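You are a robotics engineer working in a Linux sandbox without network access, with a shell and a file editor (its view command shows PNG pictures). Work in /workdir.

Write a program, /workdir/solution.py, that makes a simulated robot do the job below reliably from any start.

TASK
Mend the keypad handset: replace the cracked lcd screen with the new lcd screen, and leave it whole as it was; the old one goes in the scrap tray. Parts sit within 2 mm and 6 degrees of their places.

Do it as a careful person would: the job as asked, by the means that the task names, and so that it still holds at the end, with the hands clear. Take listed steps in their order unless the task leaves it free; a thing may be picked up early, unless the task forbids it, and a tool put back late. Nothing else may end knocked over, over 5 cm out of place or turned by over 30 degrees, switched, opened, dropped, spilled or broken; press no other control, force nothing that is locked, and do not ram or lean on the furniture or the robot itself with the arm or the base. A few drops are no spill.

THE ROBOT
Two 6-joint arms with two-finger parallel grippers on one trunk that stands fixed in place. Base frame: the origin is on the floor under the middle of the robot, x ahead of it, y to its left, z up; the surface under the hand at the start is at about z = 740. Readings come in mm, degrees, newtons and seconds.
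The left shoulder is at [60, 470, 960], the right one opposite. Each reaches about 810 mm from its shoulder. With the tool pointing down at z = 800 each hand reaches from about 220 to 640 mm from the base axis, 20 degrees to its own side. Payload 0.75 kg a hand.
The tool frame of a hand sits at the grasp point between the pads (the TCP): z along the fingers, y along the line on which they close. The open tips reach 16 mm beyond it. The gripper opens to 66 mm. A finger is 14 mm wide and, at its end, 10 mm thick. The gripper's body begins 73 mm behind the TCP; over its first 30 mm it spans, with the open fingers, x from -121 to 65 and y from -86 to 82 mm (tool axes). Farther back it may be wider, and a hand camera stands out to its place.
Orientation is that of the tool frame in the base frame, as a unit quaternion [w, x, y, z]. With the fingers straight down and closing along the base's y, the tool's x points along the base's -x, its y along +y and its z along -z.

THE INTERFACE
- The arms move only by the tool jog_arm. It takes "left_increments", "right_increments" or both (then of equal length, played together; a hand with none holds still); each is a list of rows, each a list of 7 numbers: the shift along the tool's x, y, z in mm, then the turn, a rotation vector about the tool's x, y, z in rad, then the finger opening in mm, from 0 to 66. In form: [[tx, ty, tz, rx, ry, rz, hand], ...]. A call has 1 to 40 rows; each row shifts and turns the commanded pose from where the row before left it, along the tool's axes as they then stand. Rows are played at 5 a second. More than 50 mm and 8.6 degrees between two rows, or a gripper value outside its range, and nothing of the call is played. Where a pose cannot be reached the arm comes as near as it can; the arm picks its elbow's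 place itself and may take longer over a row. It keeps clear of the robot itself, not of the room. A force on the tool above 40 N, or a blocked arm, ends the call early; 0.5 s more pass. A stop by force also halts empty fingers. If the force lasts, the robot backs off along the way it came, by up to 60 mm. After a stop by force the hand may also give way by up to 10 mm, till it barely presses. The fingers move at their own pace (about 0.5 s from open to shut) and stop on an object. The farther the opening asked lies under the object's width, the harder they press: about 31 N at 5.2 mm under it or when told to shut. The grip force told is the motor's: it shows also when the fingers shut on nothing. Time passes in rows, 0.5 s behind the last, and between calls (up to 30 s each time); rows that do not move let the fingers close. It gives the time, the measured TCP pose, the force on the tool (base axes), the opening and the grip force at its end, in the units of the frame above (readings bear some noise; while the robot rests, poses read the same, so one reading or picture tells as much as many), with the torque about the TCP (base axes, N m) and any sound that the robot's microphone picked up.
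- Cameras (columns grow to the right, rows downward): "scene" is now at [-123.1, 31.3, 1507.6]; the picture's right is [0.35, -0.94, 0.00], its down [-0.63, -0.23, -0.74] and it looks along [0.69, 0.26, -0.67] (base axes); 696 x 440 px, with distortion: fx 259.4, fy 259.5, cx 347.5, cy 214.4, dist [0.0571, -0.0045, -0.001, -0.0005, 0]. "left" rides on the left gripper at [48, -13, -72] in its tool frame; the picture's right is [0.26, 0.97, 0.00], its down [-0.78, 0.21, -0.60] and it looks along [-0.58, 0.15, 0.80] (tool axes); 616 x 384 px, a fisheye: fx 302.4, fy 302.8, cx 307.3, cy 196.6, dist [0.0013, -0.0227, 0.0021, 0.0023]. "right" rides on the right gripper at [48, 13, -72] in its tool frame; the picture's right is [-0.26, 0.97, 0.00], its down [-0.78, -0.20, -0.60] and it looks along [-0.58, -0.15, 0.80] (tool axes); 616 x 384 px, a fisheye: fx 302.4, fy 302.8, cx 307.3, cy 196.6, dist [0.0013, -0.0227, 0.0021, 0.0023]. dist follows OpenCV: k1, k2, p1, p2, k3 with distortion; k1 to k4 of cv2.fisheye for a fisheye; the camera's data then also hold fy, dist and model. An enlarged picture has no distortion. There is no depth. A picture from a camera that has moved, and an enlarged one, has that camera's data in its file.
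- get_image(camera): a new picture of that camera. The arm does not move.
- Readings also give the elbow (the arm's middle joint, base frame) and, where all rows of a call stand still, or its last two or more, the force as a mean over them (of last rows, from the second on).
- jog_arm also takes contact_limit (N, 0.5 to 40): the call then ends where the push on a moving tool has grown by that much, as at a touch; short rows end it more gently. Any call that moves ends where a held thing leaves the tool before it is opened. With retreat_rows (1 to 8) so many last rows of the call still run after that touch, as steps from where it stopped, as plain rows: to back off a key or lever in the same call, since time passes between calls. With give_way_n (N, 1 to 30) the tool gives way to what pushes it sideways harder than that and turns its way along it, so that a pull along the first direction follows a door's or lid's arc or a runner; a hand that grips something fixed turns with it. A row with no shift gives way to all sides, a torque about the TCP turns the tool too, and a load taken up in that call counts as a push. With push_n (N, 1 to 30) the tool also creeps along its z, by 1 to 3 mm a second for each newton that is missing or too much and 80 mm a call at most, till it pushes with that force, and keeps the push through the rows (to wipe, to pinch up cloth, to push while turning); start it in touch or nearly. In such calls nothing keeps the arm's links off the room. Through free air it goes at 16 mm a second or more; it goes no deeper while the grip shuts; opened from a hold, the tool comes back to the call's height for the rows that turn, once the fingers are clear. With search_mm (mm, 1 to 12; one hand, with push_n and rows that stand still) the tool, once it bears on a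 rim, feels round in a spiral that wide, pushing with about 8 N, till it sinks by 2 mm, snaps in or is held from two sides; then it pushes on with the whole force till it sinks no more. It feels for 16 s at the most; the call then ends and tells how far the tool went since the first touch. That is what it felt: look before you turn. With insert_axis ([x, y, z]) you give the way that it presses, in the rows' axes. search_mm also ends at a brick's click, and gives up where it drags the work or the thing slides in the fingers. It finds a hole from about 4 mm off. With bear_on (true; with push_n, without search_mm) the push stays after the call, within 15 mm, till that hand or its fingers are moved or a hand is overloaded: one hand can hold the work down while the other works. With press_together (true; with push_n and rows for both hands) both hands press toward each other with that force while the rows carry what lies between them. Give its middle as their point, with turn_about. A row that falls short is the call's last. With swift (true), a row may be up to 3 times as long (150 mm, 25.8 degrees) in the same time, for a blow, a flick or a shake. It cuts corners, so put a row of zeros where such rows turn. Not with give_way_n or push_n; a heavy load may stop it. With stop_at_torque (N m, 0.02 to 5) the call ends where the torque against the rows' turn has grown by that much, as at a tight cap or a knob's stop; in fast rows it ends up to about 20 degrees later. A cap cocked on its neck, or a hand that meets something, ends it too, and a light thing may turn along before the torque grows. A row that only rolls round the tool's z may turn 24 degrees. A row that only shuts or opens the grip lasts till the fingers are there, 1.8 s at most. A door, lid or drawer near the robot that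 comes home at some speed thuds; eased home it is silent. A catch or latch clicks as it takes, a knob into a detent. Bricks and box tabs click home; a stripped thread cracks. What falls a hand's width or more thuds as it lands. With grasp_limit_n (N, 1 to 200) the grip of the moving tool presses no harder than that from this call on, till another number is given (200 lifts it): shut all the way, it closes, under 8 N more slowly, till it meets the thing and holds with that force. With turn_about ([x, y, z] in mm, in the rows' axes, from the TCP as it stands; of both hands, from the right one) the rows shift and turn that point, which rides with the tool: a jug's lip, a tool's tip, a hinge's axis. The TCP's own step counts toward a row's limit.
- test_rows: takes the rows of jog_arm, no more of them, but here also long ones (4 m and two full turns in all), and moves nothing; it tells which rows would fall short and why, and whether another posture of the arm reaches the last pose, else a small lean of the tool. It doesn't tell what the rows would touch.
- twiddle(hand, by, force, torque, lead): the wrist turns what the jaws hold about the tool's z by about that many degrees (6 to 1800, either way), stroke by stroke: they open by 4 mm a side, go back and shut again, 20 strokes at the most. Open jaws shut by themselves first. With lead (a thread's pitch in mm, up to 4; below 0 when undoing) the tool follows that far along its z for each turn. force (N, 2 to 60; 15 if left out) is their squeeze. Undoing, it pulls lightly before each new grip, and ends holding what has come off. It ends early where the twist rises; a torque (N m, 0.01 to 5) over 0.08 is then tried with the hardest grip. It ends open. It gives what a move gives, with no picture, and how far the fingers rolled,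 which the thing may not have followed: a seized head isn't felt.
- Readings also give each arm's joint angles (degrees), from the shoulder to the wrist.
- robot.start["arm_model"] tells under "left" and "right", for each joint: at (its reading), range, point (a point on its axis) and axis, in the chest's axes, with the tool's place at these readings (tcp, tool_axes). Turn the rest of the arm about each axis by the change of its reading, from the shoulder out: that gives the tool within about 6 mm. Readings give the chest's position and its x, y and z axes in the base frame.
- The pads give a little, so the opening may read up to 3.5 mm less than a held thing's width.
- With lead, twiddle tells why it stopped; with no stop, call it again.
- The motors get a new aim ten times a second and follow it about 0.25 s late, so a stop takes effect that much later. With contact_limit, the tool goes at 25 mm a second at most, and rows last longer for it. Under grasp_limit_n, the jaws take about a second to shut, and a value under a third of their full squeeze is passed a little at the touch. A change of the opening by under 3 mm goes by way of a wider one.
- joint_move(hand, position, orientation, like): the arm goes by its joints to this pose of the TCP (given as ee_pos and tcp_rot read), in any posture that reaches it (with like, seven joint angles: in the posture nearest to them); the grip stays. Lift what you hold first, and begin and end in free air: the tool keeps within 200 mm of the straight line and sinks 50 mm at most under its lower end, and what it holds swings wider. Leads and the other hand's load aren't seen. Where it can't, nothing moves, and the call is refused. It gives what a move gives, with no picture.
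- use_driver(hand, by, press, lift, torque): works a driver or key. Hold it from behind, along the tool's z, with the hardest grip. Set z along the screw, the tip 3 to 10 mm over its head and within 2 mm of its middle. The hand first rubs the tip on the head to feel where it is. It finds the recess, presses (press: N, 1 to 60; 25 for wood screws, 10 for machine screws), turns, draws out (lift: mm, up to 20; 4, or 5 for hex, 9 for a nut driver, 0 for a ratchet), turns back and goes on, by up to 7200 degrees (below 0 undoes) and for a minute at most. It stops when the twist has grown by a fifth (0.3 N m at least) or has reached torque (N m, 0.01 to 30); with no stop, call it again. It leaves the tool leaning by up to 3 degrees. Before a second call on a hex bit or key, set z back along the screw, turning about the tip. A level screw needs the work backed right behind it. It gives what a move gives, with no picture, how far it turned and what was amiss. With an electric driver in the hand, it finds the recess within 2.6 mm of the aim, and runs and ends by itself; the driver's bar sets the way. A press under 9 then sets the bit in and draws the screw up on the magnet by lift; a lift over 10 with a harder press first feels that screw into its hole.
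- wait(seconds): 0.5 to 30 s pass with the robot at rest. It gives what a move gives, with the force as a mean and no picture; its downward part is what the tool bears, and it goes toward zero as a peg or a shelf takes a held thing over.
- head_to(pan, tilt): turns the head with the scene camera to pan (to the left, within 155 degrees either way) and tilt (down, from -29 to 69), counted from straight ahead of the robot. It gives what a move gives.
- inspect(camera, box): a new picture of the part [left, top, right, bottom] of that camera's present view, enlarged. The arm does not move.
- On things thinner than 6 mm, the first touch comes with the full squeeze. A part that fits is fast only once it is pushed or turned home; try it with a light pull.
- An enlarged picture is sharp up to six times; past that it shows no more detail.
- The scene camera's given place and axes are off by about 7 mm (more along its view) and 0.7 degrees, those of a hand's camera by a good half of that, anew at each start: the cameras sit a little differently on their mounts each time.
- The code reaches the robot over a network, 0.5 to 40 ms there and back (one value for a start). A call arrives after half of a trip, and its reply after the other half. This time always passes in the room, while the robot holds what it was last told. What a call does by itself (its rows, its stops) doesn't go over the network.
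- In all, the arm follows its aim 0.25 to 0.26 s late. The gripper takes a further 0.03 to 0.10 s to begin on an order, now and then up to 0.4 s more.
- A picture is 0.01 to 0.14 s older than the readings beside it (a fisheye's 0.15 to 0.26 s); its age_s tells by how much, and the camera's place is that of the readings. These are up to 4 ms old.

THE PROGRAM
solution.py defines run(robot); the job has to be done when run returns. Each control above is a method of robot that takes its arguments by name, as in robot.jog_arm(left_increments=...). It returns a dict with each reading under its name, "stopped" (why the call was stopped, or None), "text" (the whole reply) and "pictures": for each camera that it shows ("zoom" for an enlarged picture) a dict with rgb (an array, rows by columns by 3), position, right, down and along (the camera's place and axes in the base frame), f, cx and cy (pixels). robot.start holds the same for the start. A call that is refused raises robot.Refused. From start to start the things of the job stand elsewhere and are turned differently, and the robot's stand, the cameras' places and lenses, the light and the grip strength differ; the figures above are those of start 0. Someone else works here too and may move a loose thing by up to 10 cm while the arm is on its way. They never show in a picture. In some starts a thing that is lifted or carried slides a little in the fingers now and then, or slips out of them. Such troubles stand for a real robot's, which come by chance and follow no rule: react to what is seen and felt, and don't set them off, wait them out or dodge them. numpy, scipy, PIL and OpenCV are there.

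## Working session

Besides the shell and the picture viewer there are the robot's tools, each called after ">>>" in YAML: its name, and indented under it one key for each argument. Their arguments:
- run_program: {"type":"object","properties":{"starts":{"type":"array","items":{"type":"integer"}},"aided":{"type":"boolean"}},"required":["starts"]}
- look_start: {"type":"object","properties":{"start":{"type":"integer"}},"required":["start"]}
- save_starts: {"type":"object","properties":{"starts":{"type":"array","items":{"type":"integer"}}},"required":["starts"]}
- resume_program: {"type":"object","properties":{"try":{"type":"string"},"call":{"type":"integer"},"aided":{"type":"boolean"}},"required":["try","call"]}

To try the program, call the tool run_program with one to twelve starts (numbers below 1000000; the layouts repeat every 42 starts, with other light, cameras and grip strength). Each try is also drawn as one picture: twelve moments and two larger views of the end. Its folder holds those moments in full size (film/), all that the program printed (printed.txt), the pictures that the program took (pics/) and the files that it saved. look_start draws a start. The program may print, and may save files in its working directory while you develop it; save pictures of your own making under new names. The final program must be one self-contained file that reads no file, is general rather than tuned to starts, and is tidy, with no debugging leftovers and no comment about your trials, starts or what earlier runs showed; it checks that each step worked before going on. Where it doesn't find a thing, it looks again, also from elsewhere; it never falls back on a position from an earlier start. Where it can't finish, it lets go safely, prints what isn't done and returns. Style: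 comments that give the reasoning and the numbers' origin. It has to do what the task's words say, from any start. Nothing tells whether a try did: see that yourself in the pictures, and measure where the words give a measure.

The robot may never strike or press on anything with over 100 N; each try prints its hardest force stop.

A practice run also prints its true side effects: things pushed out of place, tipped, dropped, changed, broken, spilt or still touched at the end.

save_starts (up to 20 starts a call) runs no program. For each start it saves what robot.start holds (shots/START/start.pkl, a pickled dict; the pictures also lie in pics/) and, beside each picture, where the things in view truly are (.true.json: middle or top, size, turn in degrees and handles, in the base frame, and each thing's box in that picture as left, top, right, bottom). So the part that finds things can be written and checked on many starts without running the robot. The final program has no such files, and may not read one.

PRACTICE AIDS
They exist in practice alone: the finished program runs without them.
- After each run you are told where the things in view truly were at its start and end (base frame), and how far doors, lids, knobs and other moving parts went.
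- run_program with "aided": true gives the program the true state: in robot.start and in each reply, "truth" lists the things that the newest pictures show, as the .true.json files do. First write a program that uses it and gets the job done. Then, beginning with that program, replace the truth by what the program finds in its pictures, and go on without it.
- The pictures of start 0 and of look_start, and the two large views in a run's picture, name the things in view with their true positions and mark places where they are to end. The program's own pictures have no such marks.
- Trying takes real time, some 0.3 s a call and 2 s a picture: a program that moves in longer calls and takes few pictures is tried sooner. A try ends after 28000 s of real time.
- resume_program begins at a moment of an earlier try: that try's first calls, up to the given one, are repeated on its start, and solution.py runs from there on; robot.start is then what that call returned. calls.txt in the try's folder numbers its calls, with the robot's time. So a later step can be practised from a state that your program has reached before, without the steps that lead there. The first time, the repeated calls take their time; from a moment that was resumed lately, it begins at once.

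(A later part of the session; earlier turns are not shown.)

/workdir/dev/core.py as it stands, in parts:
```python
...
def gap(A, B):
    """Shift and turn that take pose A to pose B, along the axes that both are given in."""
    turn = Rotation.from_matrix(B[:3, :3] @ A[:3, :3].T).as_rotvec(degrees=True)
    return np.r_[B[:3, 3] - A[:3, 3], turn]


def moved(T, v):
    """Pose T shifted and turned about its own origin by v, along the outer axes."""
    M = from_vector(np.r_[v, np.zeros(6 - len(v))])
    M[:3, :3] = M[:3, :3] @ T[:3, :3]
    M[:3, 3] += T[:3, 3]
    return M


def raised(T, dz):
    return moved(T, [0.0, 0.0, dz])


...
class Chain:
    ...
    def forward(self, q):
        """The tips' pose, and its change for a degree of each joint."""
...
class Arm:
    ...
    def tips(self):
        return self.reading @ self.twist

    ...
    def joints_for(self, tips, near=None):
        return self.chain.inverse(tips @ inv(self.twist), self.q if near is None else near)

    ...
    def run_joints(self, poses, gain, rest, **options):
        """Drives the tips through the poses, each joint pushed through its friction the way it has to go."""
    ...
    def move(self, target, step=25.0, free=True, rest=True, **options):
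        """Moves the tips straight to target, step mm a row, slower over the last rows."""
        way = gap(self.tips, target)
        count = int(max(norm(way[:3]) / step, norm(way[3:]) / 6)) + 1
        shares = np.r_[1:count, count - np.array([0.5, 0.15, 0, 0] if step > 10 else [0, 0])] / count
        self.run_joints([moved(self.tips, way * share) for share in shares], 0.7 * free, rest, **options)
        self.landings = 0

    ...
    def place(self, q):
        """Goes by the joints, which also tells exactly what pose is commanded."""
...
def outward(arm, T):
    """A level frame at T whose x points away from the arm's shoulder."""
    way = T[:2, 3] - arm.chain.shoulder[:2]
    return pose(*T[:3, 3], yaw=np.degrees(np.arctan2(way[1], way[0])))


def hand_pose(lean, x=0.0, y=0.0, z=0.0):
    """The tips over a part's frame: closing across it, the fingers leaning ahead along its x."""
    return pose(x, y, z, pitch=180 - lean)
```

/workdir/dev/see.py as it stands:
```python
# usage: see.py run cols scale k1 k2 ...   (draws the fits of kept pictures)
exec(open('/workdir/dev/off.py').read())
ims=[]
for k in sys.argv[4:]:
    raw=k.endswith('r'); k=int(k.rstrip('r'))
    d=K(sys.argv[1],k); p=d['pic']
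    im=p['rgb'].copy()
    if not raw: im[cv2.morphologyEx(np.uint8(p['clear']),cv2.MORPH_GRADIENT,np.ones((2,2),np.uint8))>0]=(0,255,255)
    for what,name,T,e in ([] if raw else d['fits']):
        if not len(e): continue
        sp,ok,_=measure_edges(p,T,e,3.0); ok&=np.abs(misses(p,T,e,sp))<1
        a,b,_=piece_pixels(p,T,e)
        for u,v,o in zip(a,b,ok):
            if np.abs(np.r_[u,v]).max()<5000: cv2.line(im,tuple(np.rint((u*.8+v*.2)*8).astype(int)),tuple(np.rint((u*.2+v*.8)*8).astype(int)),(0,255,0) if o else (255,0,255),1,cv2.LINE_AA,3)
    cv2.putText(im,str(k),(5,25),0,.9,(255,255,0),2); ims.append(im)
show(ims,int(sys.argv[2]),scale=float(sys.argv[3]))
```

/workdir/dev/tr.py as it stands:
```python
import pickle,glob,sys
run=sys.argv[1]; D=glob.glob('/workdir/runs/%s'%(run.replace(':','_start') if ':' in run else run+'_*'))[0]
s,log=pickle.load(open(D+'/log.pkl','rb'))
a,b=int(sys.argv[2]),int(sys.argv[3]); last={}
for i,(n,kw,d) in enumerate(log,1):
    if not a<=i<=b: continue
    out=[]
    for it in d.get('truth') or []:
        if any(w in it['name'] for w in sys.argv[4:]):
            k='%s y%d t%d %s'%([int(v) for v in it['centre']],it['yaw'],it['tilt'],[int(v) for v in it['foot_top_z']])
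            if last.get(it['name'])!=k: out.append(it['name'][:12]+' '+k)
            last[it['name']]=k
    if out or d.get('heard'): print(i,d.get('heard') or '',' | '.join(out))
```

```bash
cd /workdir && grep -E "^(7[0-9]|8[0-6]) " runs/021*/notes.txt | cut -c1-100 | grep -v search; python3 dev/tr.py 021 50 110 front bezel cracked | cut -c1-150; python3 dev/see.py 021 3 0.62 19r 20r 21r
```

```text
71   gripped [-0.39 0.26 0.30 0.07 -0.28 0.50] 49.2
72      >> heard: pop
75 k18 held front 72/92+0 [0.03 0.06 -0.01 0.88 -0.48 0.52]
75 k18 visit phone holder 29/36+107 [411.80 10.04 772.21 0.04 -0.17 0.87]
78 k19 held front 71/92+0 [-0.07 0.02 0.08 -0.17 0.19 -0.19]
78 k19 glance phone holder 17/26+127 [411.27 10.15 772.11 -0.03 0.08 0.91]
79   hover [-0.73 1.49 0.57 0.03 0.25 0.20]
80      >> heard: snap
80      >> stopped in row 3 (right hand): it sank and bears again, or is held from two sides; the co
81 k20 held front 71/92+0 [0.00 -0.02 0.01 -0.32 -0.18 -0.02]
81 k20 glance phone holder 25/38+132 [411.50 10.26 772.10 0.03 -0.03 0.89]
81   at [-0.56 3.08 4.60 -0.93 -0.06 0.24] phone fro [415, 3, 777] y-90 t1 [772, 781] | phone hol [4
84   up [-1.62 4.95 25.56 -0.23 0.54 0.28]
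86 k21 glance phone holder 42/133+135 [412.25 9.35 773.99 0.01 -0.17 0.88]
86 k21 lying front 68/92+0 [0.19 2.95 2.24 -6.29 -1.78 0.15]
86   phone fro [415, 3, 775] y-89 t5 [769, 782] | phone hol [415, 0, 753] y-90 t0 [740, 767]
86   ===== (-1.5, -1)
50  screen bezel [439, 0, 773] y-90 t0 [770, 775] | phone front [416, 0, 796] y-90 t0 [792, 800] | cracked lcd  [439, 0, 772] y-90 t0 [770, 774]
52  phone front [417, 0, 786] y-90 t1 [782, 791]
53  phone front [413, 0, 779] y-90 t1 [774, 784]
55  phone front [416, 1, 777] y-90 t0 [773, 782]
56 pop, snap phone front [415, 0, 772] y-90 t1 [767, 777]
58  screen bezel [439, 0, 772] y-90 t0 [770, 775] | phone front [415, 0, 772] y-90 t0 [768, 776]
70  phone front [415, 0, 772] y-90 t0 [768, 777]
72 pop phone front [415, 1, 778] y-90 t0 [774, 783]
73  phone front [415, 0, 792] y-91 t0 [788, 797]
74  phone front [416, 0, 796] y-90 t1 [791, 800]
76  phone front [416, 0, 789] y-90 t1 [785, 794]
77  phone front [414, 0, 780] y-90 t0 [775, 784]
79  phone front [415, 3, 777] y-90 t0 [773, 782]
80 snap screen bezel [439, 0, 773] y-90 t0 [770, 775] | phone front [415, 3, 777] y-90 t1 [772, 781]
82  phone front [415, 3, 775] y-89 t5 [769, 782]
94  phone front [416, 3, 777] y-90 t0 [773, 782]
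95  phone front [416, 2, 777] y-90 t0 [773, 782]
96  phone front [417, 2, 783] y-90 t1 [779, 788]
97  phone front [416, 3, 797] y-90 t0 [793, 802]
98  phone front [417, -2, 798] y-90 t7 [790, 805]
100  phone front [415, 1, 789] y-90 t0 [784, 793]
101  phone front [415, 0, 781] y-90 t0 [776, 785]
103  phone front [414, -1, 777] y-90 t1 [772, 782]
104 snap phone front [415, 0, 772] y-90 t0 [768, 777]
106  phone front [415, 0, 772] y-90 t0 [768, 776]
```

View /tmp/m.png

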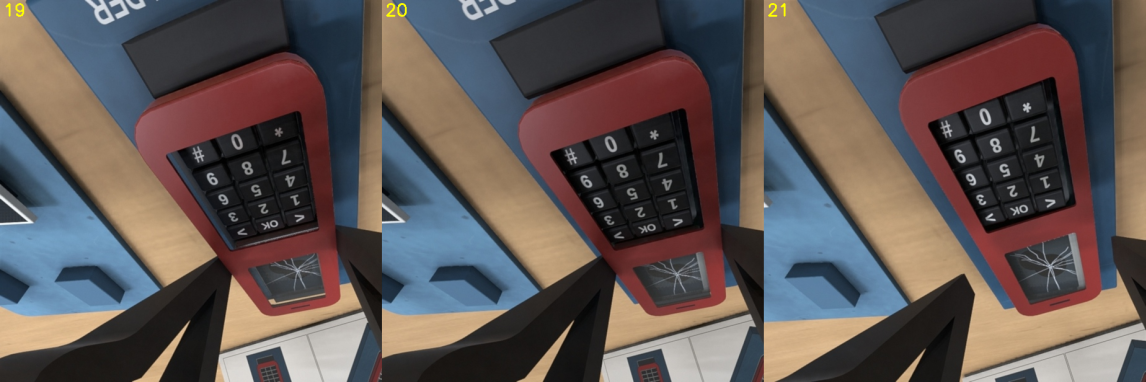

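```bash
cd /workdir && cat > dev/e7.py <<'E'

np.set_printoptions(linewidth=200,formatter={'float':lambda x:'%.2f'%x})
def land2(self,target,free,P,straight,n):
    radial = outward(self, target)[:3, 0]
    pitch = np.r_[0, 0, 5, P * np.cross(radial, [0, 0, 1])]
    roll = np.r_[0, 0, 0, 1.5 * radial + [0, 0, 1.0]]
    top=raised(target,straight)
    lift = max(top[2, 3] + 5 - self.tips[2, 3], 0)
    poses = [raised(self.tips, lift)] + [moved(top, a * pitch + b * roll) for a, b in [(1.3, 1), (1.3, 1), (1.2, 0.4), (1, 0), (0.5, 0)]]
    poses+=[raised(target,h) for h in np.linspace(straight,0,n+1)]
    self.landings += free
    self.run_joints(poses, free * max(1 / max(self.landings, 1), 0.3), False)
    return gap(target, self.tips)
def run(robot):
    R=Arm(robot,'right'); out=[]
    R.place(R.joints_for(hand_pose(4,300,-200,950)))
    for x,y,l in ((415,0,18),(380,-100,4),(480,-100,8),(400,-250,4)):
        t=hand_pose(l,x,y,830); R.move(t); R.move(t)
        rad=outward(R,t)[:3,0]; tan=np.cross([0,0,1],rad)
        J=R.chain.forward(R.q)[1]
        out.append('elbow %.0f down %s pitch %s'%(R.q[2],np.linalg.solve(J,[0,0,-5,0,0,0]),np.linalg.solve(J,np.r_[0,0,0,-3*np.cross(rad,[0,0,1])])))
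        for P,s,n in ((3,0,0),(3,5,3),(-3,5,3),(0,5,3)):
            a=[];R.landings=0
            for k in range(9):
                e=land2(R,t,True,P,s,n); a.append([e[:3]@rad,e[:3]@tan,e[2]])
            b=[]
            for k in range(4):
                e=land2(R,raised(t,-4.5),False,P,s,n); b.append([e[:3]@rad,e[:3]@tan,e[2]])
            a=np.array(a);b=np.array(b); out.append('P%d s%d first %s rms %s low mean %s sd %s'%(P,s,a[0],np.sqrt((a[2:]**2).mean(0)),b.mean(0),b.std(0)))
    print('\n'.join(out))
E
cat dev/core.py dev/e7.py > solution.py
```

```text
(no output)
```

>>> run_program:
  starts: [2]
  aided: true

```text
start 2: the program ran to its end; ended at 224 s after 217 calls; force stops 0; side effects: none; picture: runs/022_start2/film.png
truly, at the start (base frame, mm): new lcd screen middle [298.0, -186.0, 755.0], turned -107.0 degrees; keypad phone middle [365.0, -50.0, 767.0], turned -90.0 degrees; keypad middle [337.0, -50.0, 774.0], turned -90.0 degrees; screen bezel middle [389.0, -50.0, 773.0], turned -90.0 degrees; phone front middle [365.0, -50.0, 772.0], turned -90.0 degrees; cracked lcd screen middle [389.0, -50.0, 772.0], turned -90.0 degrees; scrap top [403.0, 137.0, 744.0], turned -127.0 degrees; spare screen board middle [332.0, -225.0, 750.0], turned -107.0 degrees; scrap tray middle [403.0, 137.0, 751.0], turned -127.0 degrees; phone holder middle [365.0, -50.0, 753.0], turned -90.0 degrees; keypad phone leaflet middle [700.0, -173.0, 873.0], turned -73.0 degrees; pressure plate middle [465.0, -533.0, 757.0], turned -90.0 degrees; replacement screen middle [305.0, -533.0, 754.0], turned -90.0 degrees; phone board middle [385.0, -625.0, 746.0], turned -90.0 degrees; foam pad middle [465.0, -625.0, 755.0], turned -90.0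 degrees; purple phone middle [305.0, -625.0, 757.0], turned -90.0 degrees
truly, at the end (base frame, mm): new lcd screen middle [298.0, -186.0, 755.0], turned -107.0 degrees; keypad phone middle [365.0, -50.0, 767.0], turned -90.0 degrees; keypad middle [337.0, -50.0, 774.0], turned -90.0 degrees; screen bezel middle [389.0, -50.0, 773.0], turned -90.0 degrees; phone front middle [365.0, -50.0, 772.0], turned -90.0 degrees; cracked lcd screen middle [389.0, -50.0, 772.0], turned -90.0 degrees; scrap top [403.0, 137.0, 744.0], turned -127.0 degrees; phone holder middle [365.0, -50.0, 753.0], turned -90.0 degrees; scrap tray middle [403.0, 137.0, 751.0], turned -127.0 degrees; spare screen board middle [332.0, -225.0, 750.0], turned -107.0 degrees; keypad phone leaflet middle [700.0, -173.0, 873.0], turned -73.0 degrees
elbow 57 down [0.00 0.35 0.31 -0.09 -0.64 0.21] pitch [-0.10 2.57 -5.31 1.05 5.44 -1.98]
P3 s0 first [-1.01 1.79 1.60] rms [0.29 2.00 0.32] low mean [0.05 0.86 -0.03] sd [0.26 0.37 0.29]
P3 s5 first [-1.52 1.33 -3.70] rms [1.02 1.46 1.41] low mean [-0.34 0.37 -0.05] sd [1.04 0.47 1.35]
P-3 s5 first [1.17 -4.11 11.09] rms [0.83 3.61 11.07] low mean [0.44 -3.17 15.69] sd [0.04 0.06 0.00]
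P0 s5 first [0.39 -3.10 11.18] rms [0.24 3.01 11.28] low mean [0.04 -3.13 15.81] sd [0.02 0.03 0.04]
elbow 50 down [0.00 0.27 0.44 -0.06 -0.69 0.20] pitch [-0.17 3.10 -6.24 0.97 5.81 -1.97]
P3 s0 first [98.79 35.95 11.49] rms [98.79 35.85 11.70] low mean [98.74 35.78 16.34] sd [0.04 0.03 0.05]
P3 s5 first [98.84 35.74 11.99] rms [99.01 35.70 12.17] low mean [99.30 35.71 16.92] sd [0.00 0.00 0.04]
P-3 s5 first [99.36 35.63 12.49] rms [99.44 35.69 12.56] low mean [99.50 35.62 17.17] sd [0.00 0.00 0.04]
P0 s5 first [99.50 35.62 12.69] rms [99.57 35.68 12.74] low mean [99.58 35.69 17.29] sd [0.00 0.00 0.00]
elbow 49 down [0.00 0.27 0.45 -0.06 -0.70 0.20] pitch [-0.31 3.02 -6.15 1.38 5.66 -2.15]
P3 s0 first [18.83 114.94 12.79] rms [18.90 114.87 12.82] low mean [18.90 114.87 17.39] sd [0.00 0.00 0.00]
P3 s5 first [18.90 114.87 12.89] rms [18.90 114.87 12.89] low mean [18.90 114.87 17.39] sd [0.00 0.00 0.00]
P-3 s5 first [18.90 114.87 12.89] rms [18.95 114.93 12.89] low mean [18.96 114.95 17.39] sd [0.00 0.00 0.00]
P0 s5 first [18.96 114.95 12.89] rms [18.96 114.95 12.89] low mean [19.04 114.88 17.59] sd [0.00 0.00 0.00]
elbow 49 down [0.00 0.27 0.46 -0.06 -0.70 0.20] pitch [-0.46 2.83 -5.86 1.80 5.35 -2.30]
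P3 s0 first [150.61 198.85 13.09] rms [150.53 198.90 13.09] low mean [150.53 198.90 17.59] sd [0.00 0.00 0.00]
P3 s5 first [150.53 198.90 13.09] rms [150.53 198.90 13.09] low mean [150.53 198.90 17.59] sd [0.00 0.00 0.00]
P-3 s5 first [150.53 198.90 13.09] rms [150.53 198.90 13.09] low mean [150.53 198.90 17.59] sd [0.00 0.00 0.00]
P0 s5 first [150.53 198.90 13.09] rms [150.53 198.90 13.09] low mean [150.53 198.90 17.59] sd [0.00 0.00 0.00]
```

```bash
cd /workdir && sed -n '28,40p;60,64p' runs/022*/calls.txt; cat > dev/e8.py <<'E'

_r=run
def run(robot):
    class W:
        start=robot.start; joint_move=robot.joint_move; n=0
        def jog_arm(**kw):
            r=robot.jog_arm(**kw); W.n+=1
            t=[l for l in r['text'].split('\n') if not l.startswith(('left','right_','chest','head ','time','right joints'))]
            if t and W.n%3==0: print(W.n,t,r['right_joint angles'])
            if W.n>42: raise Trouble
            return r
    try:_r(W)
    except Trouble: pass
E
cat dev/core.py dev/e7.py dev/e8.py > solution.py
```

```text
28 73.9 s jog_arm
29 76.8 s jog_arm
30 78.6 s jog_arm
31 79.4 s jog_arm
32 80.2 s jog_arm
33 80.9 s jog_arm
34 81.7 s jog_arm
35 82.5 s jog_arm
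36 83.2 s jog_arm
37 84.0 s jog_arm
38 84.8 s jog_arm
39 85.5 s jog_arm
40 86.3 s jog_arm
60 101.8 s jog_arm
61 102.5 s jog_arm
62 103.3 s jog_arm
63 104.0 s jog_arm
64 104.8 s jog_arm
```

>>> run_program:
  starts: [2]
  aided: true

```text
start 2: the program ran to its end; ended at 90 s after 44 calls; force stops 0; side effects: none; picture: runs/023_start2/film.png
truly, at the start (base frame, mm): new lcd screen middle [298.0, -186.0, 755.0], turned -107.0 degrees; keypad phone middle [365.0, -50.0, 767.0], turned -90.0 degrees; keypad middle [337.0, -50.0, 774.0], turned -90.0 degrees; screen bezel middle [389.0, -50.0, 773.0], turned -90.0 degrees; phone front middle [365.0, -50.0, 772.0], turned -90.0 degrees; cracked lcd screen middle [389.0, -50.0, 772.0], turned -90.0 degrees; scrap top [403.0, 137.0, 744.0], turned -127.0 degrees; spare screen board middle [332.0, -225.0, 750.0], turned -107.0 degrees; scrap tray middle [403.0, 137.0, 751.0], turned -127.0 degrees; phone holder middle [365.0, -50.0, 753.0], turned -90.0 degrees; keypad phone leaflet middle [700.0, -173.0, 873.0], turned -73.0 degrees; pressure plate middle [465.0, -533.0, 757.0], turned -90.0 degrees; replacement screen middle [305.0, -533.0, 754.0], turned -90.0 degrees; phone board middle [385.0, -625.0, 746.0], turned -90.0 degrees; foam pad middle [465.0, -625.0, 755.0], turned -90.0 degrees; purple phone middle [305.0, -625.0, 757.0], turned -90.0 degrees
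truly, at the end (base frame, mm): new lcd screen middle [298.0, -186.0, 755.0], turned -107.0 degrees; keypad phone middle [365.0, -50.0, 767.0], turned -90.0 degrees; keypad middle [337.0, -50.0, 774.0], turned -90.0 degrees; screen bezel middle [389.0, -50.0, 773.0], turned -90.0 degrees; phone front middle [365.0, -50.0, 772.0], turned -90.0 degrees; cracked lcd screen middle [389.0, -50.0, 772.0], turned -90.0 degrees; scrap top [403.0, 137.0, 744.0], turned -127.0 degrees; phone holder middle [365.0, -50.0, 753.0], turned -90.0 degrees; scrap tray middle [403.0, 137.0, 751.0], turned -127.0 degrees; spare screen board middle [332.0, -225.0, 750.0], turned -107.0 degrees; keypad phone leaflet middle [700.0, -173.0, 873.0], turned -73.0 degrees
30 ['right hand out of reach, approached as far as the arm can: row 1 (row 1: the arm would meet the other arm; short by 27.0 mm and 1.0 degrees)'] [57.8, 50.9, 0.0, 49.7, -15.4, 73.1, 61.0]
33 ['right hand out of reach, approached as far as the arm can: row 1 (row 1: the arm would meet the other arm; short by 22.0 mm and 2.0 degrees)'] [57.8, 50.9, 0.0, 49.8, -15.4, 73.1, 61.0]
36 ['right hand out of reach, approached as far as the arm can: row 1 (row 1: the arm would meet the other arm; short by 23.0 mm and 2.0 degrees)'] [57.8, 50.9, 0.0, 49.8, -15.4, 73.1, 61.0]
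39 ['right hand out of reach, approached as far as the arm can: row 1 (row 1: the arm would meet the other arm; short by 26.0 mm and 2.0 degrees)'] [57.8, 50.8, 0.0, 49.9, -15.4, 73.1, 61.0]
42 ['right hand out of reach, approached as far as the arm can: row 1 (row 1: the arm would meet the other arm; short by 26.0 mm and 2.0 degrees)'] [57.9, 50.8, 0.0, 49.9, -15.4, 73.1, 61.0]
```

```bash
cd /workdir && sed -i 's/^    R.place(R.joints_for(hand_pose(4,300,-200,950)))/    L=Arm(robot,"left"); L.place(L.joints_for(hand_pose(4,300,330,980))); R.place(R.joints_for(hand_pose(4,300,-200,950)))/' dev/e7.py && cat dev/core.py dev/e7.py > solution.py
```

```text
(no output)
```

>>> run_program:
  starts: [2]
  aided: true

```text
start 2: the program ran to its end; ended at 614 s after 218 calls; force stops 0; side effects: none; picture: runs/024_start2/film.png
truly, at the start (base frame, mm): new lcd screen middle [298.0, -186.0, 755.0], turned -107.0 degrees; keypad phone middle [365.0, -50.0, 767.0], turned -90.0 degrees; keypad middle [337.0, -50.0, 774.0], turned -90.0 degrees; screen bezel middle [389.0, -50.0, 773.0], turned -90.0 degrees; phone front middle [365.0, -50.0, 772.0], turned -90.0 degrees; cracked lcd screen middle [389.0, -50.0, 772.0], turned -90.0 degrees; scrap top [403.0, 137.0, 744.0], turned -127.0 degrees; spare screen board middle [332.0, -225.0, 750.0], turned -107.0 degrees; scrap tray middle [403.0, 137.0, 751.0], turned -127.0 degrees; phone holder middle [365.0, -50.0, 753.0], turned -90.0 degrees; keypad phone leaflet middle [700.0, -173.0, 873.0], turned -73.0 degrees; pressure plate middle [465.0, -533.0, 757.0], turned -90.0 degrees; replacement screen middle [305.0, -533.0, 754.0], turned -90.0 degrees; phone board middle [385.0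, -625.0, 746.0], turned -90.0 degrees; foam pad middle [465.0, -625.0, 755.0], turned -90.0 degrees; purple phone middle [305.0, -625.0, 757.0], turned -90.0 degrees
truly, at the end (base frame, mm): new lcd screen middle [298.0, -186.0, 755.0], turned -107.0 degrees; keypad phone middle [365.0, -50.0, 767.0], turned -90.0 degrees; keypad middle [337.0, -50.0, 774.0], turned -90.0 degrees; screen bezel middle [389.0, -50.0, 773.0], turned -90.0 degrees; phone front middle [365.0, -50.0, 772.0], turned -90.0 degrees; cracked lcd screen middle [389.0, -50.0, 772.0], turned -90.0 degrees; scrap top [403.0, 137.0, 744.0], turned -127.0 degrees; spare screen board middle [332.0, -225.0, 750.0], turned -107.0 degrees; phone holder middle [365.0, -50.0, 753.0], turned -90.0 degrees; keypad phone leaflet middle [700.0, -173.0, 873.0], turned -73.0 degrees; pressure plate middle [465.0, -533.0, 757.0], turned -90.0 degrees; replacement screen middle [305.0, -533.0, 754.0], turned -90.0 degrees; folded blue t-shirt middle [405.0, 546.0, 769.0], turned -89.0 degrees; scrap tray middle [403.0, 137.0, 751.0], turned -127.0 degrees; folded blue t-shirt middle [411.0, 538.0, 749.0], turned -91.0 degrees; phone board middle [385.0, -625.0, 746.0], turned -90.0 degrees
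elbow 57 down [0.00 0.35 0.32 -0.09 -0.64 0.21] pitch [-0.10 2.58 -5.33 1.04 5.44 -1.98]
P3 s0 first [-1.64 0.76 0.89] rms [0.37 1.15 0.24] low mean [-0.16 -0.24 -0.11] sd [0.38 0.65 0.21]
P3 s5 first [0.25 -2.39 -1.40] rms [0.69 0.85 1.03] low mean [-0.50 -0.65 -0.20] sd [0.89 0.58 1.39]
P-3 s5 first [-1.61 -1.42 -2.50] rms [1.10 0.55 1.87] low mean [-0.42 -0.40 -0.03] sd [0.56 0.30 1.41]
P0 s5 first [1.86 0.87 4.60] rms [0.74 0.64 0.94] low mean [0.29 0.27 0.27] sd [0.18 0.58 0.49]
elbow 83 down [0.00 0.44 0.28 -0.02 -0.72 0.05] pitch [-0.02 1.95 -3.59 0.22 4.63 -0.37]
P3 s0 first [-1.07 1.34 -0.21] rms [0.30 0.61 0.21] low mean [0.29 0.23 0.24] sd [0.35 0.60 0.17]
P3 s5 first [0.98 0.99 -0.12] rms [0.78 0.49 0.92] low mean [0.16 -0.41 0.14] sd [0.72 0.33 1.31]
P-3 s5 first [-0.69 -1.42 -0.33] rms [0.45 0.28 0.54] low mean [-0.33 0.36 -0.16] sd [0.60 0.45 0.73]
P0 s5 first [0.05 0.71 0.00] rms [0.45 0.30 0.36] low mean [-0.22 0.15 0.08] sd [0.13 0.32 0.07]
elbow 62 down [0.00 0.36 0.32 -0.03 -0.68 0.07] pitch [-0.04 2.49 -4.90 0.34 5.38 -0.66]
P3 s0 first [-1.04 0.96 1.96] rms [0.33 0.51 0.44] low mean [-0.29 -0.22 0.36] sd [0.35 0.26 0.45]
P3 s5 first [-1.24 -0.21 -3.35] rms [1.35 0.49 2.32] low mean [-1.22 -0.11 -1.03] sd [0.73 0.22 0.38]
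P-3 s5 first [0.53 -1.44 -2.36] rms [0.64 0.38 1.05] low mean [0.45 0.23 0.04] sd [0.52 0.53 0.96]
P0 s5 first [1.02 0.31 3.83] rms [0.30 0.44 0.23] low mean [-0.22 0.27 -0.26] sd [0.41 0.37 1.39]
elbow 107 down [0.00 0.56 0.26 -0.03 -0.83 0.05] pitch [-0.02 1.64 -2.82 0.23 4.17 -0.32]
P3 s0 first [-0.46 0.35 -0.71] rms [0.23 0.66 0.37] low mean [0.01 -0.62 0.06] sd [0.28 0.28 0.37]
P3 s5 first [1.32 -0.21 0.08] rms [0.74 0.47 0.38] low mean [0.21 -0.01 -0.39] sd [0.31 0.30 0.15]
P-3 s5 first [-0.46 -1.13 -0.71] rms [0.49 0.26 0.45] low mean [-0.17 0.07 -0.33] sd [0.36 0.13 0.21]
P0 s5 first [0.35 -0.04 0.08] rms [0.46 0.33 0.24] low mean [-0.06 0.02 -0.35] sd [0.32 0.29 0.21]
```

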